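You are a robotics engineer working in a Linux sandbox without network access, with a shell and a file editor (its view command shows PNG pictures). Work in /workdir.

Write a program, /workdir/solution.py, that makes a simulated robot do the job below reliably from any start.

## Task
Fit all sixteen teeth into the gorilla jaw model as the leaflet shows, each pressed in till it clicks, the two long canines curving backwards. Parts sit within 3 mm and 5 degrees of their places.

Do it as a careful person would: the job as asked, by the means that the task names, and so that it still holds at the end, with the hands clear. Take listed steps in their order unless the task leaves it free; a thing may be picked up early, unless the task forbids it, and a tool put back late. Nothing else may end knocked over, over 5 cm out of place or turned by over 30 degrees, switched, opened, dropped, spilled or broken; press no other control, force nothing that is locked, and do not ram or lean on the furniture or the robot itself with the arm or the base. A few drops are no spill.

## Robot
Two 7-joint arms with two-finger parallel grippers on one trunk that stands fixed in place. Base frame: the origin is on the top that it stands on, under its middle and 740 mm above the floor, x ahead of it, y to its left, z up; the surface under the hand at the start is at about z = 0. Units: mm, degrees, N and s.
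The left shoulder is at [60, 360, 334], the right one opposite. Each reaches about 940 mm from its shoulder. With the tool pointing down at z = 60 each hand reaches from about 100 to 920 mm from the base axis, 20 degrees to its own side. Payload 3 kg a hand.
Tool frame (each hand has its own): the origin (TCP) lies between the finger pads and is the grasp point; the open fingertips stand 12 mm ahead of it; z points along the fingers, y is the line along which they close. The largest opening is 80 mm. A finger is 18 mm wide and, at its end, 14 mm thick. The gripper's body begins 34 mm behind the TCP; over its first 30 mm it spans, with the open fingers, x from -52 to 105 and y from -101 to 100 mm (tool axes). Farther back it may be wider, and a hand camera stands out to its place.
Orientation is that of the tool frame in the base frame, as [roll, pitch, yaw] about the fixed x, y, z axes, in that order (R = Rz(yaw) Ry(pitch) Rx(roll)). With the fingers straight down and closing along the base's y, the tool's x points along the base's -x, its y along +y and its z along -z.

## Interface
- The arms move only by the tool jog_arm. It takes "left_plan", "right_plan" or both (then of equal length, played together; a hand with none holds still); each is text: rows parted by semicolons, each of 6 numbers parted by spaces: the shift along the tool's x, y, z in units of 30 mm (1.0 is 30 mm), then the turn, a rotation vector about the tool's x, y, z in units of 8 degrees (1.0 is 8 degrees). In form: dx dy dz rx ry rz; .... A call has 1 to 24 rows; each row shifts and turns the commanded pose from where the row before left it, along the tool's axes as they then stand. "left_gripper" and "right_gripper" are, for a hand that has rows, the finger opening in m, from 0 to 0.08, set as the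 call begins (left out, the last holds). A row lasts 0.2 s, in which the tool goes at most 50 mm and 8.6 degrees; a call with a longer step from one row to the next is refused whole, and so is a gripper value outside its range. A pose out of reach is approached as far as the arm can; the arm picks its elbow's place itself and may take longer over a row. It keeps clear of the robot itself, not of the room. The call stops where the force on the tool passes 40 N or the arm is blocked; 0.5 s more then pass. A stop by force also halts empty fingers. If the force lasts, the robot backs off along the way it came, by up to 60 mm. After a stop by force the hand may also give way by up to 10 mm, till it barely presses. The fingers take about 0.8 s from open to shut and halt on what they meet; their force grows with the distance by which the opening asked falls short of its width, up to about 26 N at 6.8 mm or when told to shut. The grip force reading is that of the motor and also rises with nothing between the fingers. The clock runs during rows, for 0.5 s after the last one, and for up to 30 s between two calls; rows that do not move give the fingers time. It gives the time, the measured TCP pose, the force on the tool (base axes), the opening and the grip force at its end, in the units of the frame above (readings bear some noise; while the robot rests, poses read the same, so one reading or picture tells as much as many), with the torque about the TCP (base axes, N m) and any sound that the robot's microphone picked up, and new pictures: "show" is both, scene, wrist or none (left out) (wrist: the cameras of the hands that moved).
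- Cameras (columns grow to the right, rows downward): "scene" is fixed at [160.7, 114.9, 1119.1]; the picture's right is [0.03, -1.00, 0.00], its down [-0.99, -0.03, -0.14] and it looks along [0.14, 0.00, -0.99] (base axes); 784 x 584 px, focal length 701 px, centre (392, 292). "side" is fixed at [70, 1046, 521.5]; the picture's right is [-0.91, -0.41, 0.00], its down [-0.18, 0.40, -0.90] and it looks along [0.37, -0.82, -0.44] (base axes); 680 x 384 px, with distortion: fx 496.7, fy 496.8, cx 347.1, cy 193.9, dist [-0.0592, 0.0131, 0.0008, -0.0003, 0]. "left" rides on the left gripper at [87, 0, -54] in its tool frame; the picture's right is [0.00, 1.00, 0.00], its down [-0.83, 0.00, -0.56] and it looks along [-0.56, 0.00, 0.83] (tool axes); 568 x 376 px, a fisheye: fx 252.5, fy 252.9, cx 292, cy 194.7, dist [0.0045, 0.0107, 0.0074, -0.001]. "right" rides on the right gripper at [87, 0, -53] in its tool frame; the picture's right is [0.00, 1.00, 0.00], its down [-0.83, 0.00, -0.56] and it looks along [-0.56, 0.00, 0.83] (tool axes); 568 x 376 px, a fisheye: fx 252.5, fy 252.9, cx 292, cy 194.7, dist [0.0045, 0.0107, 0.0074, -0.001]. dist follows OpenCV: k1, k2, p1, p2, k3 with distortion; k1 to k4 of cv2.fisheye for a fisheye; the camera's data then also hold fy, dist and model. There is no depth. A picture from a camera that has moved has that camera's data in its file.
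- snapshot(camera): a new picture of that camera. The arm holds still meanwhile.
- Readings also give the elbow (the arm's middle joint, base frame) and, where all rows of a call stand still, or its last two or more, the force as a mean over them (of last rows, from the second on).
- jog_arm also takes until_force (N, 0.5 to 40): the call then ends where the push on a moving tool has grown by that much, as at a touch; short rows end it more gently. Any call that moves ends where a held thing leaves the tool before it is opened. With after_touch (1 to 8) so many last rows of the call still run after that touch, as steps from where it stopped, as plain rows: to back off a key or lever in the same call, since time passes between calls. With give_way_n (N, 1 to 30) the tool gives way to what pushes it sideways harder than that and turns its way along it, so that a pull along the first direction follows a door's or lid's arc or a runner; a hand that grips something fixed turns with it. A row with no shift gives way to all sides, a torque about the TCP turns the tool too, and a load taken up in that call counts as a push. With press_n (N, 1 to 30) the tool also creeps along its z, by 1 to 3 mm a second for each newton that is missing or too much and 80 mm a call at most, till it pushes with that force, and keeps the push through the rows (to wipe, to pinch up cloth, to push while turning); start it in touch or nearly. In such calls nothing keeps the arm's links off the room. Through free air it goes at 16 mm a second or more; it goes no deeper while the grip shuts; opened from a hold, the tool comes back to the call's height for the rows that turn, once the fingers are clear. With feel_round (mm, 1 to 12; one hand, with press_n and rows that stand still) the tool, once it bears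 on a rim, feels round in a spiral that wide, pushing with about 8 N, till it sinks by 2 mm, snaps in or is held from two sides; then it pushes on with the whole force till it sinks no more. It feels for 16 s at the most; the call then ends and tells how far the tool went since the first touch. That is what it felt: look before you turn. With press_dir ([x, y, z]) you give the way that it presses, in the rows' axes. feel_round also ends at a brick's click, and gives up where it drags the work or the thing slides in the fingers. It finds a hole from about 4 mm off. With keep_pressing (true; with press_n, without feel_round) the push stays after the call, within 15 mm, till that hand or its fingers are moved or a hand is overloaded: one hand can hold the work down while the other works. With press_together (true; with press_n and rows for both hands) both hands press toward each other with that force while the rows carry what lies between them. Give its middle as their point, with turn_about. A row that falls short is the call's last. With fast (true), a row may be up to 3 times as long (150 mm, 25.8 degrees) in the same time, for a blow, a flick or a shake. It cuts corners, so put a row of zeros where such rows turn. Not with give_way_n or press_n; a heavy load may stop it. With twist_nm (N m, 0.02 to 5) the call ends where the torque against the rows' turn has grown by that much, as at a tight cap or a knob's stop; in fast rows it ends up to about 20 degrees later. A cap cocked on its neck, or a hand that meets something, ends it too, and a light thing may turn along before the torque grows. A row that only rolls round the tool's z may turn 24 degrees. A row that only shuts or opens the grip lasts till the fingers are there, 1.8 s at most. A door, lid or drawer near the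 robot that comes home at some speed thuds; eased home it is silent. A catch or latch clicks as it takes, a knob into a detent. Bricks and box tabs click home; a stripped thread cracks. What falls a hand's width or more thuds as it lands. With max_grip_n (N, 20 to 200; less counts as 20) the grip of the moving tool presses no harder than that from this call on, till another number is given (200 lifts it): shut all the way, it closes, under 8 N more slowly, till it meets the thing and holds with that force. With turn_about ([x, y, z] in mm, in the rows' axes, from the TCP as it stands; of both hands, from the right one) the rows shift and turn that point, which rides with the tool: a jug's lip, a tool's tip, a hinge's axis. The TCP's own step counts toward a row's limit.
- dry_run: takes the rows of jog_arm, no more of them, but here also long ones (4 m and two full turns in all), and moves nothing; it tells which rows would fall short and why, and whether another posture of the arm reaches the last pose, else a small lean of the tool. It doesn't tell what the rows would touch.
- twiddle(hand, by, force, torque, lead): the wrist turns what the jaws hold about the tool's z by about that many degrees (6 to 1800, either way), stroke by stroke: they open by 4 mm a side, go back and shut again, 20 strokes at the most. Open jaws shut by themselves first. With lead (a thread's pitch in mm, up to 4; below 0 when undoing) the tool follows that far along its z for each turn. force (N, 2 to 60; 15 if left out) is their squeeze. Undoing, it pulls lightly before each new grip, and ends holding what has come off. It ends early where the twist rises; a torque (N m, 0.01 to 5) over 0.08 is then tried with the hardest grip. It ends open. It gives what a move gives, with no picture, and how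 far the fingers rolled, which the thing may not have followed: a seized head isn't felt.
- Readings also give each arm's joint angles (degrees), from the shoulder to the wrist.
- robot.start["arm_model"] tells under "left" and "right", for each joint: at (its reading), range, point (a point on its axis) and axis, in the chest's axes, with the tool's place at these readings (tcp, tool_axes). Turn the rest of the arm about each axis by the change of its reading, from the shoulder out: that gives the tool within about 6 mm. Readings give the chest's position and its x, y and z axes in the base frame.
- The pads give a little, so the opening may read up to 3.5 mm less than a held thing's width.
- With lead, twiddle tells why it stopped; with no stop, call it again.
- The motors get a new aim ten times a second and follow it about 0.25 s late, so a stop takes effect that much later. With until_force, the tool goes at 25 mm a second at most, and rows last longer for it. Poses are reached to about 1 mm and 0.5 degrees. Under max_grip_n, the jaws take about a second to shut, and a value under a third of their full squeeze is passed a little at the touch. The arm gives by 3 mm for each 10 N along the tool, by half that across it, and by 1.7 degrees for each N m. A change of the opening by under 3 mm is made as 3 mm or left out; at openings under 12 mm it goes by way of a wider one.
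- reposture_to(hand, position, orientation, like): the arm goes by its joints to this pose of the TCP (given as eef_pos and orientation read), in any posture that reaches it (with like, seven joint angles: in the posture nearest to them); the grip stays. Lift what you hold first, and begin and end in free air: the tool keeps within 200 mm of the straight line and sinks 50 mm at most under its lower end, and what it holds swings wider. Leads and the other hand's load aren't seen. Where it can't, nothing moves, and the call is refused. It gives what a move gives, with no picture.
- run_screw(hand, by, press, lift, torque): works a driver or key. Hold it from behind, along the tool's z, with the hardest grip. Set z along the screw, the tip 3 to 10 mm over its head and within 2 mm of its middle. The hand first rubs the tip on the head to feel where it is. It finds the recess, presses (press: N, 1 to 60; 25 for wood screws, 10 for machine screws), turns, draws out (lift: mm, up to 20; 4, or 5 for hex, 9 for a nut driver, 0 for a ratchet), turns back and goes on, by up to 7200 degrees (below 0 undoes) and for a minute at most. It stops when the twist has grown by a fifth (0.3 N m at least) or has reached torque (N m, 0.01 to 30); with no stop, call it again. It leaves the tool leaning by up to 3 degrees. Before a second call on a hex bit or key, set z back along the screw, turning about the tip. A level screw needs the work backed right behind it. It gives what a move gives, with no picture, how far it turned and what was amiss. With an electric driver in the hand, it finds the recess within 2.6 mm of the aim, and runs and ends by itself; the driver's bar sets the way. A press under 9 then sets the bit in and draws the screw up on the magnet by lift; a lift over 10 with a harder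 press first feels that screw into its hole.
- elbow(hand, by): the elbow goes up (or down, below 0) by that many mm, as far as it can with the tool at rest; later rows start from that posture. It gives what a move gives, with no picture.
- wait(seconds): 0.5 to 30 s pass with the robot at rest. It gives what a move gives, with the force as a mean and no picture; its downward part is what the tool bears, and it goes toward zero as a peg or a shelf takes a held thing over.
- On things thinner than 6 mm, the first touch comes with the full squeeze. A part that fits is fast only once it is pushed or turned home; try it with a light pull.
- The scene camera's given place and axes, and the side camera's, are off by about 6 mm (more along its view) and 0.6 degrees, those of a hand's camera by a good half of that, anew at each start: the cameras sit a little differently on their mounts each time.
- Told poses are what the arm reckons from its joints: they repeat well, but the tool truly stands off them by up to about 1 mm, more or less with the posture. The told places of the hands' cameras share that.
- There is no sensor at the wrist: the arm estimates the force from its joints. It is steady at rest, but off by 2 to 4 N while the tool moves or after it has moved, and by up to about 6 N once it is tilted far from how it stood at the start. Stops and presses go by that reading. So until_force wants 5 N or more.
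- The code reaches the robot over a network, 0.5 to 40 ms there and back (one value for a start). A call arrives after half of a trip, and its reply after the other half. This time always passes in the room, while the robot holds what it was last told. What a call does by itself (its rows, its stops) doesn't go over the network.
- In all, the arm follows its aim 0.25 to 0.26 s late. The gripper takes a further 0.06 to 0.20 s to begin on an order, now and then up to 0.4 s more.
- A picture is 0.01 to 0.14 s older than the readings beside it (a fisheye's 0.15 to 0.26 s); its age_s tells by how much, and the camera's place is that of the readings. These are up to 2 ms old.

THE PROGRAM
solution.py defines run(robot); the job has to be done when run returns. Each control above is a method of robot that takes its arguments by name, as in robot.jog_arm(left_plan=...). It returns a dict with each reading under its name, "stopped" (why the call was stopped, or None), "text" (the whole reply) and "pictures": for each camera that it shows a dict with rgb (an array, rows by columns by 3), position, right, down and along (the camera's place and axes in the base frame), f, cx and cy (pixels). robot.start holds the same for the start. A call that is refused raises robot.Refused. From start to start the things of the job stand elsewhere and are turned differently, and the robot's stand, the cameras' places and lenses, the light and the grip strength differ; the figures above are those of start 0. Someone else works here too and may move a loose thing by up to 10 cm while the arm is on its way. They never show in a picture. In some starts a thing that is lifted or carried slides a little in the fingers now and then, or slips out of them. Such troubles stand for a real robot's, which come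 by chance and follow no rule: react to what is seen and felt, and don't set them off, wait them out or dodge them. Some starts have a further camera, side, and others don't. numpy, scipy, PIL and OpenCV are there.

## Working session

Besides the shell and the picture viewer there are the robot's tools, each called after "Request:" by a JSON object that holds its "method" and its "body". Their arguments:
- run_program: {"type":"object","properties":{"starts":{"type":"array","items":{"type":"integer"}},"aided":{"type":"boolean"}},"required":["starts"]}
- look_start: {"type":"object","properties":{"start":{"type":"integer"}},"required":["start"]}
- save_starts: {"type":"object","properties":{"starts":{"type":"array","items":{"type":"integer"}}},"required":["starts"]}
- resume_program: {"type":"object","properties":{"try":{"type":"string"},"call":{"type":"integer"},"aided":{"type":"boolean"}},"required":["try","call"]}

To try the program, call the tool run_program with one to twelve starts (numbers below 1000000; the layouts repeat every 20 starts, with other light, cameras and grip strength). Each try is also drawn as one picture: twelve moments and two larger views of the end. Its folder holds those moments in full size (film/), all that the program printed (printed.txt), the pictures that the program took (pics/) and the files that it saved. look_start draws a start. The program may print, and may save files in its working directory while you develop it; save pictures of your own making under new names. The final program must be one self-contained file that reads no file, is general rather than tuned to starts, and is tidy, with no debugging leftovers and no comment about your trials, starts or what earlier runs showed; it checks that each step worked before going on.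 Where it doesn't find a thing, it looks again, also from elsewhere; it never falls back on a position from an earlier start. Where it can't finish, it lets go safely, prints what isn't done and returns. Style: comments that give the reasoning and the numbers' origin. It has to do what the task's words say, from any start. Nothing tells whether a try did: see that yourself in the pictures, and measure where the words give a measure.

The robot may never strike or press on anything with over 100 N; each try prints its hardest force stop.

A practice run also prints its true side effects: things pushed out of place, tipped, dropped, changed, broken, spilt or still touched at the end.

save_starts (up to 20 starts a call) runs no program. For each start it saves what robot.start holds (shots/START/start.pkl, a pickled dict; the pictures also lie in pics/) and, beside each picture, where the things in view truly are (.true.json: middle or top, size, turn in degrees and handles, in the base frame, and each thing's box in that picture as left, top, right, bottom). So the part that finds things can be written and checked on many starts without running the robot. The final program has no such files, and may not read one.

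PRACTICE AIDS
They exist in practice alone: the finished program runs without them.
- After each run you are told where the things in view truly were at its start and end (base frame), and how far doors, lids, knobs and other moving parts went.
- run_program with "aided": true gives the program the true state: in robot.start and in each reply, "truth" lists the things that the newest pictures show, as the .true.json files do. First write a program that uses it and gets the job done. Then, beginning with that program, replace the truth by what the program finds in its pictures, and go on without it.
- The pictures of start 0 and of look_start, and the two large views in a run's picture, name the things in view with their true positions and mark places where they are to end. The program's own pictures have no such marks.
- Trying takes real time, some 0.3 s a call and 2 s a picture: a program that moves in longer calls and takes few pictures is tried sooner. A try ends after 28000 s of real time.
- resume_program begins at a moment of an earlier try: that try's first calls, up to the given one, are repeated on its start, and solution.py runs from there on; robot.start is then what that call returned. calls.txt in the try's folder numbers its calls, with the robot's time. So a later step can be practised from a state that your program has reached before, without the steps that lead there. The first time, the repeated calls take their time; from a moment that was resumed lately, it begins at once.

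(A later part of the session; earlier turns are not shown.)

Request:
{"method": "run_program", "body": {"starts": [36,27,37,35,43,48,52,40]}}

```text
start 36: the program ran to its end; ended at 1934 s after 1034 calls; force stops 0; side effects: none; picture: runs/027_start36/film.png
truly, at the start (base frame, mm): gorilla jaw model middle [354.0, -12.0, 47.0], turned 91.0 degrees; molar tooth middle [449.0, 361.0, 11.0], turned -143.0 degrees; incisor tooth middle [496.0, 250.0, 7.0], turned 134.0 degrees; canine tooth middle [248.0, 351.0, 11.0], turned -147.0 degrees; premolar tooth middle [509.0, 284.0, 10.0], turned -42.0 degrees; molar tooth middle [451.0, 112.0, 12.0], turned -42.0 degrees; incisor tooth middle [180.0, 348.0, 9.0], turned -23.0 degrees; molar tooth middle [276.0, 158.0, 12.0], turned -137.0 degrees; premolar tooth middle [481.0, 174.0, 10.0], turned -95.0 degrees; molar tooth middle [335.0, -321.0, 11.0], turned 112.0 degrees; premolar tooth middle [535.0, -183.0, 10.0], turned 55.0 degrees; incisor tooth middle [472.0, -169.0, 7.0], turned -96.0 degrees; molar tooth middle [435.0, -413.0, 11.0], turned 96.0 degrees; premolar tooth middle [295.0, -371.0, 10.0], turned -27.0 degrees; canine tooth middle [291.0, -275.0, 11.0], turned 138.0 degrees; molar tooth middle [301.0, -180.0, 11.0], turned 108.0 degrees
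truly, at the end (base frame, mm): gorilla jaw model middle [354.0, -12.0, 47.0], turned 91.0 degrees; molar tooth middle [334.0, -63.0, 52.0], turned -88.0 degrees; incisor tooth middle [450.0, 16.0, 55.0], turned -89.0 degrees; canine tooth middle [437.0, 38.0, 63.0], turned 92.0 degrees; premolar tooth middle [413.0, -61.0, 53.0], turned -88.0 degrees; molar tooth middle [332.0, 37.0, 52.0], turned -89.0 degrees; incisor tooth middle [452.0, -37.0, 55.0], turned -89.0 degrees; molar tooth middle [301.0, 37.0, 52.0], turned -89.0 degrees; premolar tooth middle [389.0, 38.0, 53.0], turned -89.0 degrees; molar tooth middle [364.0, -62.0, 52.0], turned -89.0 degrees; premolar tooth middle [391.0, -62.0, 53.0], turned -89.0 degrees; incisor tooth middle [453.0, -1.0, 55.0], turned 91.0 degrees; molar tooth middle [362.0, 38.0, 52.0], turned 90.0 degrees; premolar tooth middle [411.0, 39.0, 53.0], turned -89.0 degrees; canine tooth middle [439.0, -60.0, 63.0], turned 92.0 degrees; molar tooth middle [303.0, -63.0, 52.0], turned -89.0 degrees
Beginning anew: the molar isn't where it was.
Beginning anew: from close by, there is no room to take the incisor.
All sixteen teeth have clicked home.
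calls 1031 pics 112 fitted 16 cpu 343 MB 334

start 27: the program ran to its end; ended at 2374 s after 1346 calls; force stops 0; side effects: jaw molar7 on the floor; picture: runs/027_start27/film.png
truly, at the start (base frame, mm): gorilla jaw model middle [310.0, 11.0, 47.0], turned 88.0 degrees; molar tooth middle [250.0, 265.0, 11.0], turned 159.0 degrees; incisor tooth middle [512.0, 158.0, 9.0], turned 152.0 degrees; canine tooth middle [459.0, 453.0, 11.0], turned 113.0 degrees; premolar tooth middle [418.0, 141.0, 10.0], turned -101.0 degrees; molar tooth middle [277.0, 387.0, 12.0], turned 46.0 degrees; incisor tooth middle [450.0, 317.0, 7.0], turned 59.0 degrees; molar tooth middle [475.0, 308.0, 12.0], turned 127.0 degrees; premolar tooth middle [271.0, 189.0, 10.0], turned 146.0 degrees; molar tooth middle [380.0, -352.0, 11.0], turned 159.0 degrees; premolar tooth middle [435.0, -222.0, 10.0], turned -151.0 degrees; incisor tooth middle [446.0, -364.0, 7.0], turned -99.0 degrees; molar tooth middle [266.0, -363.0, 11.0], turned -33.0 degrees; premolar tooth middle [471.0, -272.0, 10.0], turned 160.0 degrees; canine tooth middle [325.0, -407.0, 11.0], turned 123.0 degrees; molar tooth middle [261.0, -222.0, 11.0], turned -176.0 degrees
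truly, at the end (base frame, mm): gorilla jaw model middle [310.0, 12.0, 47.0], turned 88.0 degrees; molar tooth middle [317.0, -39.0, 52.0], turned -92.0 degrees; incisor tooth middle [409.0, 17.0, 55.0], turned -92.0 degrees; canine tooth middle [392.0, -40.0, 63.0], turned 86.0 degrees; premolar tooth middle [344.0, -40.0, 53.0], turned -92.0 degrees; molar tooth middle [290.0, 62.0, 52.0], turned -93.0 degrees; incisor tooth middle [406.0, -19.0, 55.0], turned -91.0 degrees; molar tooth middle [260.0, 63.0, 52.0], turned -92.0 degrees; premolar tooth middle [347.0, 60.0, 53.0], turned -93.0 degrees; molar tooth middle [287.0, -38.0, 52.0], turned -92.0 degrees; premolar tooth middle [366.0, -41.0, 53.0], turned -92.0 degrees; incisor tooth middle [408.0, -1.0, 55.0], turned 88.0 degrees; molar tooth middle [717.0, -374.0, -729.0], turned -113.0 degrees; premolar tooth middle [370.0, 59.0, 53.0], turned -93.0 degrees; canine tooth middle [395.0, 58.0, 63.0], turned 87.0 degrees; molar tooth middle [256.0, -37.0, 52.0], turned -92.0 degrees
Beginning anew: the tooth slipped out.
Beginning anew: the incisor isn't where it was.
Beginning anew: the incisor isn't where it was.
Beginning anew: the incisor isn't where it was.
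Beginning anew: the incisor isn't where it was.
Beginning anew: the incisor isn't where it was.
Not done: molar, incisor.
calls 1346 pics 209 fitted 14 cpu 346 MB 342

start 37: the program ran to its end; ended at 2420 s after 1324 calls; force stops 1, the hardest at 49 N; side effects: jaw incisor0 is still touched; picture: runs/027_start37/film.png
truly, at the start (base frame, mm): gorilla jaw model middle [407.0, -4.0, 47.0], turned -92.0 degrees; molar tooth middle [312.0, 168.0, 11.0], turned 52.0 degrees; incisor tooth middle [295.0, 293.0, 9.0], turned -96.0 degrees; canine tooth middle [379.0, 370.0, 11.0], turned -145.0 degrees; premolar tooth middle [499.0, 200.0, 10.0], turned -152.0 degrees; molar tooth middle [377.0, 399.0, 12.0], turned -101.0 degrees; incisor tooth middle [380.0, 114.0, 9.0], turned 29.0 degrees; molar tooth middle [345.0, 358.0, 12.0], turned 26.0 degrees; premolar tooth middle [482.0, 267.0, 10.0], turned 4.0 degrees; molar tooth middle [501.0, -302.0, 11.0], turned -41.0 degrees; premolar tooth middle [329.0, -403.0, 10.0], turned 66.0 degrees; incisor tooth middle [327.0, -290.0, 7.0], turned -123.0 degrees; molar tooth middle [252.0, -149.0, 11.0], turned 156.0 degrees; premolar tooth middle [522.0, -211.0, 10.0], turned 123.0 degrees; canine tooth middle [253.0, -199.0, 11.0], turned 120.0 degrees; molar tooth middle [480.0, -134.0, 11.0], turned -5.0 degrees
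truly, at the end (base frame, mm): gorilla jaw model middle [407.0, -5.0, 47.0], turned -92.0 degrees; molar tooth middle [457.0, -56.0, 52.0], turned 87.0 degrees; incisor tooth middle [230.0, 207.0, 62.0], turned 82.0 degrees; canine tooth middle [379.0, 370.0, 11.0], turned -144.0 degrees; premolar tooth middle [350.0, 47.0, 53.0], turned -93.0 degrees; molar tooth middle [396.0, -54.0, 52.0], turned 88.0 degrees; incisor tooth middle [308.0, -10.0, 55.0], turned -91.0 degrees; molar tooth middle [427.0, -55.0, 52.0], turned -92.0 degrees; premolar tooth middle [370.0, -53.0, 53.0], turned -92.0 degrees; molar tooth middle [460.0, 44.0, 52.0], turned -93.0 degrees; premolar tooth middle [347.0, -53.0, 53.0], turned -92.0 degrees; incisor tooth middle [308.0, 7.0, 55.0], turned 88.0 degrees; molar tooth middle [430.0, 45.0, 52.0], turned -92.0 degrees; premolar tooth middle [373.0, 47.0, 53.0], turned -91.0 degrees; canine tooth middle [253.0, -199.0, 11.0], turned 120.0 degrees; molar tooth middle [399.0, 46.0, 52.0], turned 88.0 degrees
Beginning anew: the right arm didn't get to its aim.
Beginning anew: the tooth slipped out.
Beginning anew: from close by, there is no room to take the premolar.
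Beginning anew: the tooth slipped out.
Beginning anew: the right arm didn't get to its aim.
Beginning anew: the right arm didn't get to its aim.
Trying again: the right arm didn't get to its aim.
Trying again: the right arm didn't get to its aim.
Trying again: the right arm didn't get to its aim.
Trying again: the right arm didn't get to its aim.
Trying again: the right arm didn't get to its aim.
Trying again: the right arm didn't get to its aim.
Trying again: the right arm didn't get to its aim.
Trying again: the right arm didn't get to its aim.
Trying again: the right arm didn't get to its aim.
Not done: incisor, canine, canine.
calls 1323 pics 128 fitted 13 cpu 497 MB 343

start 35: the program ran to its end; ended at 1527 s after 868 calls; force stops 0; side effects: none; picture: runs/027_start35/film.png
truly, at the start (base frame, mm): gorilla jaw model middle [335.0, 87.0, 47.0], turned -84.0 degrees; molar tooth middle [503.0, 374.0, 11.0], turned -140.0 degrees; incisor tooth middle [356.0, 429.0, 9.0], turned -179.0 degrees; canine tooth middle [209.0, 309.0, 11.0], turned 72.0 degrees; premolar tooth middle [532.0, 98.0, 10.0], turned 28.0 degrees; molar tooth middle [504.0, 297.0, 12.0], turned -158.0 degrees; incisor tooth middle [512.0, 429.0, 9.0], turned 86.0 degrees; molar tooth middle [517.0, 237.0, 12.0], turned 98.0 degrees; premolar tooth middle [279.0, 241.0, 10.0], turned -161.0 degrees; molar tooth middle [506.0, -160.0, 11.0], turned 18.0 degrees; premolar tooth middle [295.0, -157.0, 10.0], turned -141.0 degrees; incisor tooth middle [460.0, -317.0, 7.0], turned -125.0 degrees; molar tooth middle [521.0, -278.0, 11.0], turned -27.0 degrees; premolar tooth middle [525.0, -77.0, 10.0], turned -149.0 degrees; canine tooth middle [237.0, -68.0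, 11.0], turned 159.0 degrees; molar tooth middle [465.0, -73.0, 11.0], turned -117.0 degrees
truly, at the end (base frame, mm): gorilla jaw model middle [335.0, 87.0, 47.0], turned -84.0 degrees; molar tooth middle [392.0, 43.0, 52.0], turned 98.0 degrees; incisor tooth middle [236.0, 103.0, 55.0], turned -83.0 degrees; canine tooth middle [257.0, 30.0, 63.0], turned -85.0 degrees; premolar tooth middle [272.0, 131.0, 53.0], turned 96.0 degrees; molar tooth middle [331.0, 36.0, 52.0], turned 96.0 degrees; incisor tooth middle [236.0, 85.0, 55.0], turned -84.0 degrees; molar tooth middle [361.0, 40.0, 52.0], turned 96.0 degrees; premolar tooth middle [282.0, 31.0, 53.0], turned 95.0 degrees; molar tooth middle [381.0, 142.0, 52.0], turned -85.0 degrees; premolar tooth middle [294.0, 133.0, 53.0], turned 96.0 degrees; incisor tooth middle [237.0, 68.0, 55.0], turned 96.0 degrees; molar tooth middle [351.0, 139.0, 52.0], turned -85.0 degrees; premolar tooth middle [305.0, 34.0, 53.0], turned -84.0 degrees; canine tooth middle [246.0, 127.0, 63.0], turned -87.0 degrees; molar tooth middle [320.0, 136.0, 52.0], turned -84.0 degrees
Beginning anew: from close by, there is no room to take the incisor.
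Beginning anew: the canine isn't where it was.
All sixteen teeth have clicked home.
calls 868 pics 98 fitted 16 cpu 210 MB 336

start 43: the program ran to its end; ended at 1670 s after 925 calls; force stops 0; side effects: none; picture: runs/027_start43/film.png
truly, at the start (base frame, mm): gorilla jaw model middle [379.0, 145.0, 47.0], turned -82.0 degrees; molar tooth middle [310.0, 297.0, 11.0], turned -34.0 degrees; incisor tooth middle [457.0, 534.0, 7.0], turned -95.0 degrees; canine tooth middle [343.0, 437.0, 11.0], turned 120.0 degrees; premolar tooth middle [482.0, 348.0, 10.0], turned -171.0 degrees; molar tooth middle [518.0, 402.0, 12.0], turned 10.0 degrees; incisor tooth middle [323.0, 383.0, 7.0], turned -75.0 degrees; molar tooth middle [486.0, 428.0, 12.0], turned -88.0 degrees; premolar tooth middle [435.0, 520.0, 10.0], turned 30.0 degrees; molar tooth middle [381.0, -253.0, 11.0], turned -152.0 degrees; premolar tooth middle [528.0, 0.0, 10.0], turned 74.0 degrees; incisor tooth middle [478.0, -198.0, 7.0], turned 106.0 degrees; molar tooth middle [477.0, -32.0, 11.0], turned -171.0 degrees; premolar tooth middle [328.0, -274.0, 10.0], turned 96.0 degrees; canine tooth middle [304.0, -166.0, 11.0], turned -50.0 degrees; molar tooth middle [490.0, -96.0, 11.0], turned -82.0 degrees
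truly, at the end (base frame, mm): gorilla jaw model middle [380.0, 145.0, 47.0], turned -82.0 degrees; molar tooth middle [408.0, 99.0, 52.0], turned 99.0 degrees; incisor tooth middle [288.0, 105.0, 55.0], turned -81.0 degrees; canine tooth middle [289.0, 182.0, 63.0], turned -84.0 degrees; premolar tooth middle [329.0, 88.0, 53.0], turned -83.0 degrees; molar tooth middle [424.0, 202.0, 52.0], turned -82.0 degrees; incisor tooth middle [280.0, 140.0, 55.0], turned 100.0 degrees; molar tooth middle [378.0, 95.0, 52.0], turned -82.0 degrees; premolar tooth middle [315.0, 187.0, 53.0], turned -83.0 degrees; molar tooth middle [393.0, 198.0, 52.0], turned -81.0 degrees; premolar tooth middle [337.0, 190.0, 53.0], turned -83.0 degrees; incisor tooth middle [280.0, 158.0, 55.0], turned 98.0 degrees; molar tooth middle [438.0, 103.0, 52.0], turned 99.0 degrees; premolar tooth middle [351.0, 91.0, 53.0], turned 98.0 degrees; canine tooth middle [304.0, 85.0, 63.0], turned -85.0 degrees; molar tooth middle [363.0, 194.0, 52.0], turned -83.0 degrees
Beginning anew: the tooth slipped out.
Beginning anew: the canine isn't where it was.
All sixteen teeth have clicked home.
calls 925 pics 105 fitted 16 cpu 263 MB 343

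start 48: the program ran to its end; ended at 1744 s after 947 calls; force stops 1, the hardest at 62 N; side effects: none; picture: runs/027_start48/film.png
truly, at the start (base frame, mm): gorilla jaw model middle [373.0, 140.0, 47.0], turned -90.0 degrees; molar tooth middle [328.0, 551.0, 11.0], turned -46.0 degrees; incisor tooth middle [277.0, 429.0, 9.0], turned -115.0 degrees; canine tooth middle [295.0, 288.0, 11.0], turned 151.0 degrees; premolar tooth middle [239.0, 288.0, 10.0], turned 104.0 degrees; molar tooth middle [432.0, 512.0, 12.0], turned -152.0 degrees; incisor tooth middle [512.0, 293.0, 9.0], turned 174.0 degrees; molar tooth middle [294.0, 481.0, 11.0], turned 57.0 degrees; premolar tooth middle [434.0, 350.0, 10.0], turned 125.0 degrees; molar tooth middle [357.0, 12.0, 11.0], turned 130.0 degrees; premolar tooth middle [270.0, -166.0, 10.0], turned 173.0 degrees; incisor tooth middle [473.0, -180.0, 7.0], turned 59.0 degrees; molar tooth middle [475.0, -130.0, 11.0], turned 17.0 degrees; premolar tooth middle [282.0, -10.0, 10.0], turned 96.0 degrees; canine tooth middle [384.0, -87.0, 39.0], turned 6.0 degrees; molar tooth middle [377.0, -248.0, 11.0], turned 114.0 degrees
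truly, at the end (base frame, mm): gorilla jaw model middle [373.0, 140.0, 47.0], turned -90.0 degrees; molar tooth middle [394.0, 90.0, 52.0], turned 90.0 degrees; incisor tooth middle [276.0, 167.0, 55.0], turned -91.0 degrees; canine tooth middle [289.0, 189.0, 63.0], turned -92.0 degrees; premolar tooth middle [315.0, 190.0, 53.0], turned -90.0 degrees; molar tooth middle [364.0, 90.0, 52.0], turned 90.0 degrees; incisor tooth middle [274.0, 132.0, 55.0], turned -88.0 degrees; molar tooth middle [364.0, 190.0, 52.0], turned -90.0 degrees; premolar tooth middle [337.0, 90.0, 53.0], turned -91.0 degrees; molar tooth middle [394.0, 190.0, 52.0], turned -90.0 degrees; premolar tooth middle [337.0, 190.0, 53.0], turned -89.0 degrees; incisor tooth middle [276.0, 114.0, 55.0], turned 89.0 degrees; molar tooth middle [425.0, 190.0, 52.0], turned 90.0 degrees; premolar tooth middle [315.0, 90.0, 53.0], turned -90.0 degrees; canine tooth middle [289.0, 91.0, 63.0], turned -92.0 degrees; molar tooth middle [425.0, 90.0, 52.0], turned 90.0 degrees
Beginning anew: the tooth slipped out.
Beginning anew: the molar isn't where it was.
Beginning anew: from close by, there is no room to take the premolar.
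Beginning anew: from close by, there is no room to take the premolar.
Beginning anew: from close by, there is no room to take the incisor.
All sixteen teeth have clicked home.
calls 947 pics 103 fitted 16 cpu 284 MB 341

start 52: the program ran to its end; ended at 1695 s after 965 calls; force stops 0; side effects: none; picture: runs/027_start52/film.png
truly, at the start (base frame, mm): gorilla jaw model middle [263.0, 69.0, 47.0], turned -91.0 degrees; molar tooth middle [457.0, 341.0, 11.0], turned 143.0 degrees; incisor tooth middle [438.0, 428.0, 9.0], turned -54.0 degrees; canine tooth middle [386.0, 211.0, 11.0], turned -6.0 degrees; premolar tooth middle [445.0, 480.0, 10.0], turned 38.0 degrees; molar tooth middle [252.0, 355.0, 12.0], turned 13.0 degrees; incisor tooth middle [269.0, 447.0, 9.0], turned 86.0 degrees; molar tooth middle [258.0, 315.0, 12.0], turned -152.0 degrees; premolar tooth middle [430.0, 220.0, 10.0], turned -21.0 degrees; molar tooth middle [251.0, -101.0, 11.0], turned -129.0 degrees; premolar tooth middle [316.0, -307.0, 10.0], turned -26.0 degrees; incisor tooth middle [472.0, -130.0, 7.0], turned -115.0 degrees; molar tooth middle [473.0, -182.0, 11.0], turned 111.0 degrees; premolar tooth middle [371.0, -265.0, 10.0], turned 45.0 degrees; canine tooth middle [399.0, -365.0, 11.0], turned -80.0 degrees; molar tooth middle [448.0, -58.0, 11.0], turned 86.0 degrees
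truly, at the end (base frame, mm): gorilla jaw model middle [263.0, 69.0, 47.0], turned -91.0 degrees; molar tooth middle [314.0, 19.0, 52.0], turned 89.0 degrees; incisor tooth middle [166.0, 44.0, 55.0], turned 89.0 degrees; canine tooth middle [178.0, 22.0, 63.0], turned -91.0 degrees; premolar tooth middle [228.0, 120.0, 53.0], turned -91.0 degrees; molar tooth middle [285.0, 119.0, 52.0], turned 89.0 degrees; incisor tooth middle [164.0, 80.0, 55.0], turned 89.0 degrees; molar tooth middle [253.0, 20.0, 52.0], turned -91.0 degrees; premolar tooth middle [204.0, 20.0, 53.0], turned -91.0 degrees; molar tooth middle [255.0, 120.0, 52.0], turned -91.0 degrees; premolar tooth middle [206.0, 120.0, 53.0], turned -91.0 degrees; incisor tooth middle [164.0, 62.0, 55.0], turned 89.0 degrees; molar tooth middle [316.0, 119.0, 52.0], turned -92.0 degrees; premolar tooth middle [227.0, 20.0, 53.0], turned -91.0 degrees; canine tooth middle [180.0, 120.0, 63.0], turned -91.0 degrees; molar tooth middle [284.0, 19.0, 52.0], turned 89.0 degrees
Beginning anew: the fingers missed the incisor.
All sixteen teeth have clicked home.
calls 964 pics 100 fitted 16 cpu 236 MB 343

start 40: the program ran to its end; ended at 1682 s after 934 calls; force stops 0; side effects: none; picture: runs/027_start40/film.png
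truly, at the start (base frame, mm): gorilla jaw model middle [262.0, 138.0, 47.0], turned 99.0 degrees; molar tooth middle [322.0, 343.0, 11.0], turned 59.0 degrees; incisor tooth middle [472.0, 367.0, 7.0], turned 156.0 degrees; canine tooth middle [468.0, 590.0, 11.0], turned 41.0 degrees; premolar tooth middle [475.0, 393.0, 10.0], turned 3.0 degrees; molar tooth middle [302.0, 430.0, 12.0], turned 6.0 degrees; incisor tooth middle [530.0, 376.0, 9.0], turned 90.0 degrees; molar tooth middle [339.0, 498.0, 12.0], turned -173.0 degrees; premolar tooth middle [511.0, 265.0, 10.0], turned 136.0 degrees; molar tooth middle [335.0, -188.0, 11.0], turned -134.0 degrees; premolar tooth middle [277.0, -150.0, 10.0], turned 123.0 degrees; incisor tooth middle [319.0, -27.0, 7.0], turned 150.0 degrees; molar tooth middle [524.0, -125.0, 11.0], turned -16.0 degrees; premolar tooth middle [515.0, -202.0, 10.0], turned -57.0 degrees; canine tooth middle [455.0, 91.0, 11.0], turned 175.0 degrees; molar tooth middle [533.0, 44.0, 11.0], turned 162.0 degrees
truly, at the end (base frame, mm): gorilla jaw model middle [262.0, 138.0, 47.0], turned 99.0 degrees; molar tooth middle [279.0, 90.0, 52.0], turned 99.0 degrees; incisor tooth middle [353.0, 180.0, 55.0], turned -82.0 degrees; canine tooth middle [352.0, 103.0, 63.0], turned 97.0 degrees; premolar tooth middle [311.0, 197.0, 53.0], turned -82.0 degrees; molar tooth middle [249.0, 86.0, 52.0], turned 98.0 degrees; incisor tooth middle [362.0, 127.0, 55.0], turned -81.0 degrees; molar tooth middle [233.0, 184.0, 52.0], turned 99.0 degrees; premolar tooth middle [305.0, 95.0, 53.0], turned -82.0 degrees; molar tooth middle [218.0, 81.0, 52.0], turned 99.0 degrees; premolar tooth middle [327.0, 98.0, 53.0], turned -81.0 degrees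; incisor tooth middle [358.0, 163.0, 55.0], turned 100.0 degrees; molar tooth middle [263.0, 189.0, 52.0], turned 100.0 degrees; premolar tooth middle [289.0, 193.0, 53.0], turned -81.0 degrees; canine tooth middle [337.0, 200.0, 63.0], turned 97.0 degrees; molar tooth middle [203.0, 180.0, 52.0], turned 98.0 degrees
Beginning anew: the tooth slipped out.
All sixteen teeth have clicked home.
calls 934 pics 99 fitted 16 cpu 239 MB 335
```

```bash
cd /workdir; cat dev/lg.py; python dev/lg.py 027_start27 | cut -c1-210
```

```text
import sys,re
# compact digest: one line per move
run=sys.argv[1]; lo=int(sys.argv[2]) if len(sys.argv)>2 else 0; hi=int(sys.argv[3]) if len(sys.argv)>3 else 999
blocks=[]; 
for l in open(f'/workdir/runs/{run}/log.txt'):
    if l.startswith('=='): blocks.append([l])
    elif blocks: blocks[-1].append(l)
last=None;n=0
for i,b in enumerate(blocks):
    m=re.match(r'== (\w+) (\w)\w+ mid=\[\s*(\S+)\s+(\S+)\s+(\S+?)\s*\] tilt=(\d+) head=(\S+)',b[0]); T=''.join(b)
    pics=re.findall(r'pic (\d+) (\w)',T); sb=re.findall(r'SETBACK \w+ (.*)',T)
    s=f"{m[1]} {m[2]} ({float(m[3]):.0f},{float(m[4]):.0f},{float(m[5]):.0f}) t{m[6]} h{m[7]}"+(' !! '+'; '.join(x[:60] for x in sb[:2]) if sb else '')
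    if s==last: n+=1; continue
    if n and lo<=i<=hi: print('    x',n+1)
    n=0; last=s
    if lo<=i<=hi: print(i,s,('pics %s-%s%s'%(pics[0][0],pics[-1][0],pics[0][1])) if pics else '')
0 stand_up m (267,-222,13) t67 h3 pics 18-19l
1 fit m (325,-148,34) t0 h0 pics 20-21l
2 stand_up m (385,-354,14) t66 h-22 pics 22-23r
3 fit m (385,-243,34) t0 h0 pics 24-25l
4 stand_up m (255,262,14) t66 h-25 pics 26-27r
5 fit m (325,-148,34) t0 h0 pics 28-29l
6 shift m (480,312,15) t69 h37 pics 30-30l
7 stand_up m (560,300,15) t69 h37 pics 31-32l
8 fit m (386,-243,34) t0 h0 pics 33-34l
9 shift m (261,-359,14) t65 h146 !! the tooth slipped out pics 35-57r
10 shift m (282,383,14) t69 h-44 pics 58-58l
11 stand_up m (410,570,14) t69 h-44 pics 59-60l
12 fit m (386,-243,34) t0 h0 !! no move; no move pics 61-119l
13 stand_up p (274,193,10) t79 h56 pics 120-121r
14 fit p (380,272,34) t0 h0 pics 122-123r
15 shift p (473,-267,10) t78 h71 pics 124-124r
16 stand_up p (530,-420,10) t78 h-109 pics 125-126r
17 fit p (380,272,34) t0 h0 pics 127-128r
18 shift p (413,142,10) t78 h170 pics 129-129l
19 stand_up p (560,270,10) t78 h170 pics 130-131r
20 fit p (380,272,34) t0 h0 pics 132-133r
21 shift p (432,-217,10) t78 h120 pics 134-134l
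22 stand_up p (200,-180,10) t78 h-0 pics 135-136l
23 fit p (380,271,34) t0 h0 pics 137-139r
24 stand_up i (452,319,8) t84 h38 pics 140-141l
25 fit i (376,-143,33) t0 h0 pics 142-143l
26 stand_up i (448,-361,7) t85 h61 pics 144-145r
27 fit i (375,-143,34) t0 h0 pics 146-147l
28 shift i (514,162,8) t91 h63 pics 148-149r
29 stand_up i (500,240,8) t91 h63 pics 150-151l
30 fit i (374,220,34) t0 h0 pics 152-153r
31 drag i (487,-5,8) t81 h86 pics 154-155l
32 shift i (490,30,8) t85 h85 pics 156-156r
33 stand_up i (500,240,8) t85 h55 pics 157-159l
34 fit i (376,-141,34) t0 h0 !! the incisor isn't where it was pics 160-162l
35 fit i (378,-142,34) t1 h-2 !! the incisor isn't where it was pics 163-164l
36 fit i (377,-143,41) t2 h-118 !! the incisor isn't where it was pics 165-167l
37 fit i (378,-143,37) t1 h-10 !! the incisor isn't where it was pics 168-170l
38 fit i (378,-143,34) t1 h-7 !! the incisor isn't where it was pics 171-172l
39 fit i (378,-143,37) t2 h-163 !! the incisor isn't where it was pics 173-174l
40 fit i (377,-143,41) t2 h-128 !! the incisor isn't where it was pics 175-176l
41 fit i (378,-143,42) t1 h17 !! the incisor isn't where it was pics 177-179l
42 fit i (378,-143,34) t1 h-12 !! the incisor isn't where it was pics 180-181r
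43 fit i (376,-143,41) t2 h-150 !! the incisor isn't where it was; no move pics 182-191r
44 stand_up c (459,449,11) t96 h85 !! the tooth slipped out pics 192-193l
45 stand_up c (325,-410,12) t96 h95 pics 194-195r
46 fit c (380,-192,34) t0 h0 pics 196-197l
47 stand_up c (563,-612,12) t99 h-164 !! the canine isn't where it was pics 198-198r
48 stand_up c (502,-595,12) t94 h176 !! the canine isn't where it was pics 199-199r
49 shift c (419,456,13) t102 h56 !! the tooth slipped out pics 200-201l
50 stand_up c (527,489,13) t103 h64 pics 202-203l
51 fit c (382,-191,34) t0 h0 !! the canine can't be brought anywhere as it is held pics 204-205l
52 fit c (382,-191,34) t0 h92 pics 206-208l
```

```bash
cd /workdir; grep -n "SHORT\|SETBACK\|stop=stopped.*passed" runs/027_start37/log.txt | cut -c1-260 | head -30
```

```text
133:   [232] jog_arm right p=[ 478.5 -133.4   29.4] F=[-1.5 -2.3  2.2] gap=25.8 heard=None stop=stopped in row 2 (right hand): the force on the tool passed its limit at 49 N (the readings are from after the stop); the commanded pose is now the measured one
134:  SHORT 232 right aim [ 478.5 -133.4   29.4] is [ 478.5 -133.4   29.4] turn [0. 0. 0.] q [ 27.2  24.9   0.9 140.1  -2.4  14.6 -54.2] | time_s: 412.5 left_eef_pos: [379.9, 619.8, 329.9] left_orientation: [180.0, -0.1, 179.9] left_contact_force: [1.8, -0.3, 
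135:!! SETBACK advance the right arm didn't get to its aim
210:  SHORT 385 right aim [545.4 -84.5 143.2] is [545.4 -84.5 143.2] turn [0. 0. 0.] q [ 17.6  23.4   3.9 116.9  37.   57.  -43.2] | time_s: 721.7 left_eef_pos: [380.0, 620.0, 330.3] left_orientation: [179.8, -0.1, 179.9] left_contact_force: [0.2, -1.2, -2.6] 
211:!! SETBACK advance the tooth slipped out
215:!! SETBACK advance no move
217:!! SETBACK advance no move
416:!! SETBACK advance from close by, there is no room to take the premolar
574:  SHORT 948 right aim [291.3 292.4 109.3] is [291.3 292.4 109.3] turn [0. 0. 0.] q [64.3 43.2  3.9 87.8 14.4 54.4 63.9] | time_s: 1903.9 left_eef_pos: [379.6, 619.6, 329.9] left_orientation: [-179.9, -0.1, 179.9] left_contact_force: [-0.7, -2.4, -2.2] left
575:!! SETBACK advance the tooth slipped out
646:  SHORT 1091 right aim [230.2 209.6  72.3] is [232.8 206.9  74.1] turn [ 0.1  0.  -0.2] q [ 72.9  30.4   1.5 118.5 -29.1  30.9 -73.8] | time_s: 2166.2 left_eef_pos: [380.1, 620.2, 330.1] left_orientation: [-180.0, -0.1, 180.0] left_contact_force: [-1.4, -0
647:!! SETBACK advance the right arm didn't get to its aim
649:  SHORT 1093 right aim [232.8 206.9 124.1] is [232.6 206.6  74.7] turn [-0.   0.1 -0. ] q [ 72.8  30.3   1.5 118.5 -29.   30.9 -73.9] | time_s: 2168.4 left_eef_pos: [380.1, 620.2, 330.1] left_orientation: [-179.9, -0.1, 180.0] left_contact_force: [-1.4, -0
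650:!! SETBACK let_go the right arm didn't get to its aim
652:  SHORT 1095 right aim [232.6 206.6 124.7] is [232.7 206.6  74.8] turn [0. 0. 0.] q [ 72.8  30.3   1.5 118.5 -29.   30.9 -73.9] | time_s: 2170.7 left_eef_pos: [380.1, 620.2, 330.1] left_orientation: [-179.9, -0.1, 180.0] left_contact_force: [-1.5, -0.6, -2
653:!! SETBACK let_go the right arm didn't get to its aim
655:  SHORT 1097 right aim [232.7 206.6 124.8] is [232.6 206.6  74.8] turn [0. 0. 0.] q [ 72.8  30.3   1.5 118.5 -29.   30.9 -73.9] | time_s: 2172.9 left_eef_pos: [380.1, 620.2, 330.1] left_orientation: [-179.9, -0.1, 180.0] left_contact_force: [-1.4, -0.4, -2
656:!! SETBACK let_go the right arm didn't get to its aim
658:  SHORT 1099 right aim [232.6 206.6 124.8] is [232.7 206.6  74.8] turn [0. 0. 0.] q [ 72.8  30.3   1.5 118.5 -29.   30.9 -73.9] | time_s: 2175.1 left_eef_pos: [380.1, 620.1, 330.1] left_orientation: [-179.9, -0.1, 180.0] left_contact_force: [-1.4, -0.5, -2
659:!! SETBACK let_go the right arm didn't get to its aim
661:  SHORT 1101 right aim [232.7 206.6 124.8] is [232.7 206.6  74.8] turn [0. 0. 0.] q [ 72.8  30.3   1.5 118.5 -29.   30.9 -73.9] | time_s: 2177.3 left_eef_pos: [380.1, 620.2, 330.1] left_orientation: [-179.9, -0.1, 180.0] left_contact_force: [-1.4, -0.5, -2
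662:!! SETBACK let_go the right arm didn't get to its aim
664:  SHORT 1103 right aim [232.7 206.6 124.8] is [232.7 206.6  74.8] turn [0. 0. 0.] q [ 72.8  30.3   1.5 118.5 -29.   30.9 -73.9] | time_s: 2179.5 left_eef_pos: [380.1, 620.2, 330.1] left_orientation: [-179.9, -0.1, 180.0] left_contact_force: [-1.4, -0.4, -2
665:!! SETBACK let_go the right arm didn't get to its aim
667:  SHORT 1105 right aim [232.7 206.6 124.8] is [232.7 206.6  74.8] turn [0. 0. 0.] q [ 72.8  30.3   1.5 118.5 -29.   30.9 -73.9] | time_s: 2181.7 left_eef_pos: [380.1, 620.2, 330.1] left_orientation: [-179.9, -0.1, 180.0] left_contact_force: [-1.4, -0.5, -2
668:!! SETBACK let_go the right arm didn't get to its aim
670:  SHORT 1107 right aim [232.7 206.6 124.8] is [232.7 206.6  74.8] turn [0. 0. 0.] q [ 72.8  30.3   1.5 118.5 -29.   30.9 -73.9] | time_s: 2183.9 left_eef_pos: [380.1, 620.2, 330.1] left_orientation: [-179.9, -0.1, 180.0] left_contact_force: [-1.4, -0.5, -2
671:!! SETBACK let_go the right arm didn't get to its aim
673:  SHORT 1109 right aim [232.7 206.6 124.8] is [232.6 206.6  74.8] turn [0. 0. 0.] q [ 72.8  30.3   1.5 118.5 -29.   30.9 -73.9] | time_s: 2186.1 left_eef_pos: [380.1, 620.2, 330.1] left_orientation: [-179.9, -0.1, 180.0] left_contact_force: [-1.3, -0.6, -2
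674:!! SETBACK let_go the right arm didn't get to its aim
```

```bash
cd /workdir; grep -n -A14 "== shift molar mid=\[ *26[01]" runs/027_start27/log.txt | cut -c1-330; grep -n -B8 -A3 "passed its limit" runs/027_start37/log.txt runs/027_start48/log.txt | cut -c1-260
```

```text
147:== shift molar mid=[ 261.1 -359.2   13.6] tilt=65 head=146 floor=0.0 trust=1.43 fail=1 t=408 cpu=67 MB=338
148-   [244] pic 35 right
149-  took molar mid=[ 260.1 -359.2   13.7] tilt=65 head=146 floor=0.0 trust=1.48 fail=1 right p=[ 260.2 -359.7   16.7] lean=45 slack=5.5 w=33.1 cost=9.8 drop=0.0 gap 32.1 
150-   [249] jog_arm right p=[ 259.4 -359.6  144.5] F=[ 0.8 -0.7  1.5] gap=27.0 heard=thud stop=None
151-   [250] reposture_to right p=[ 259.4 -359.6  144.5] F=[ 0.7 -0.4  1.6] gap=0.0 heard=None stop=stopped (right hand): the held thing left the tool; the commanded pose is now the measured one
152-  SHORT 250 right aim [ 259.4 -359.6  144.5] is [ 259.4 -359.6  144.5] turn [0. 0. 0.] q [  1.1  -8.2   1.4 161.4  -2.6  71.8  -1.8] | time_s: 442.0 left_eef_pos: [379.9, 620.0, 329.9] left_orientation: [180.0, 0.1, 179.9] left_contact_force: [0.4, -0.8, -1.2] left_moment: [0.11, -0.05, 0.08] left_finger_gap: 32.7 left_gripp
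153-!! SETBACK advance the tooth slipped out
154-PRINT Beginning anew: the tooth slipped out.
155-   [251] jog_arm right p=[ 259.4 -359.6  144.4] F=[ 0.9 -0.5  1.7] gap=0.0 heard=thud stop=None
156-   [257] pic 36 left
157-   [263] pic 37 right
158-   [266] pic 38 right
159-   [269] pic 39 right
160-   [272] pic 40 right
161-  refresh Rack True [-0.5  0.1  1. ] 0.09
runs/027_start37/log.txt-125-   [221] jog_arm right p=[460.2  44.1  67.9] F=[-10.9  -7.7  20.4] gap=24.7 heard=snap stop=None
runs/027_start37/log.txt-126-   [222] jog_arm right p=[460.1  44.   67.9] F=[-1.5 -2.4  2.2] gap=24.7 heard=None stop=None
runs/027_start37/log.txt-127-   [223] jog_arm right p=[460.1  44.1  67.9] F=[-0.2 -2.1  0.5] gap=32.6 heard=None stop=None
runs/027_start37/log.txt-128-== shift molar mid=[ 474.5 -133.1   13.6] tilt=65 head=-179 floor=0.0 trust=1.36 fail=1 t=382 cpu=77 MB=339
runs/027_start37/log.txt-129-   [227] pic 32 right
runs/027_start37/log.txt-130-  refresh Jaw True [0. 0. 0.] 0.00
runs/027_start37/log.txt-131-  refresh Rack True [-1.8  0.5 -0.3] 0.41
runs/027_start37/log.txt-132-  took molar mid=[ 473.9 -133.7   13.7] tilt=65 head=175 floor=0.0 trust=1.62 fail=1 right p=[ 477.1 -134.    20. ] lean=0 slack=5.5 w=32.4 cost=7.2 drop=0.0 gap 31.1 
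runs/027_start37/log.txt:133:   [232] jog_arm right p=[ 478.5 -133.4   29.4] F=[-1.5 -2.3  2.2] gap=25.8 heard=None stop=stopped in row 2 (right hand): the force on the tool passed its limit at 49 N (the readings are from after the stop); the commanded pose is
runs/027_start37/log.txt-134-  SHORT 232 right aim [ 478.5 -133.4   29.4] is [ 478.5 -133.4   29.4] turn [0. 0. 0.] q [ 27.2  24.9   0.9 140.1  -2.4  14.6 -54.2] | time_s: 412.5 left_eef_pos: [379.9, 619.8, 329.9] left_orientation: [180.0, -0.1, 179.9] left_co
runs/027_start37/log.txt-135-!! SETBACK advance the right arm didn't get to its aim
runs/027_start37/log.txt-136-PRINT Beginning anew: the right arm didn't get to its aim.
--
runs/027_start48/log.txt-188-!! SETBACK advance the tooth slipped out
runs/027_start48/log.txt-189-PRINT Beginning anew: the tooth slipped out.
runs/027_start48/log.txt-190-   [306] pic 41 left
runs/027_start48/log.txt-191-  refresh Rack True [-0.   0.5  0.5] 0.11
runs/027_start48/log.txt-192-== shift molar mid=[299.9 496.6  13.5] tilt=66 head=-97 floor=0.0 trust=0.75 fail=1 t=552 cpu=107 MB=337
runs/027_start48/log.txt-193-   [309] pic 42 left
runs/027_start48/log.txt-194-  refresh Rack True [0. 0. 0.] 0.00
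runs/027_start48/log.txt-195-  took molar mid=[300.2 497.1  13.9] tilt=64 head=-97 floor=0.0 trust=1.57 fail=1 left p=[301.5 499.8  22.8] lean=30 slack=5.5 w=34.8 cost=8.0 drop=0.0 gap 32.0 
runs/027_start48/log.txt:196:   [317] jog_arm left p=[347.2 600.2  31. ] F=[-2.3  3.   5.8] gap=16.3 heard=None stop=stopped in row 2 (left hand): the force on the tool passed its limit at 62 N (the readings are from after the stop); the commanded pose is now 
runs/027_start48/log.txt-197-== stand_up molar mid=[350.  600.   13.5] tilt=66 head=53 floor=0.0 trust=0.50 fail=2 t=586 cpu=114 MB=337
runs/027_start48/log.txt-198-   [322] pic 43 left
runs/027_start48/log.txt-199-!! SETBACK advance the molar isn't where it was
```

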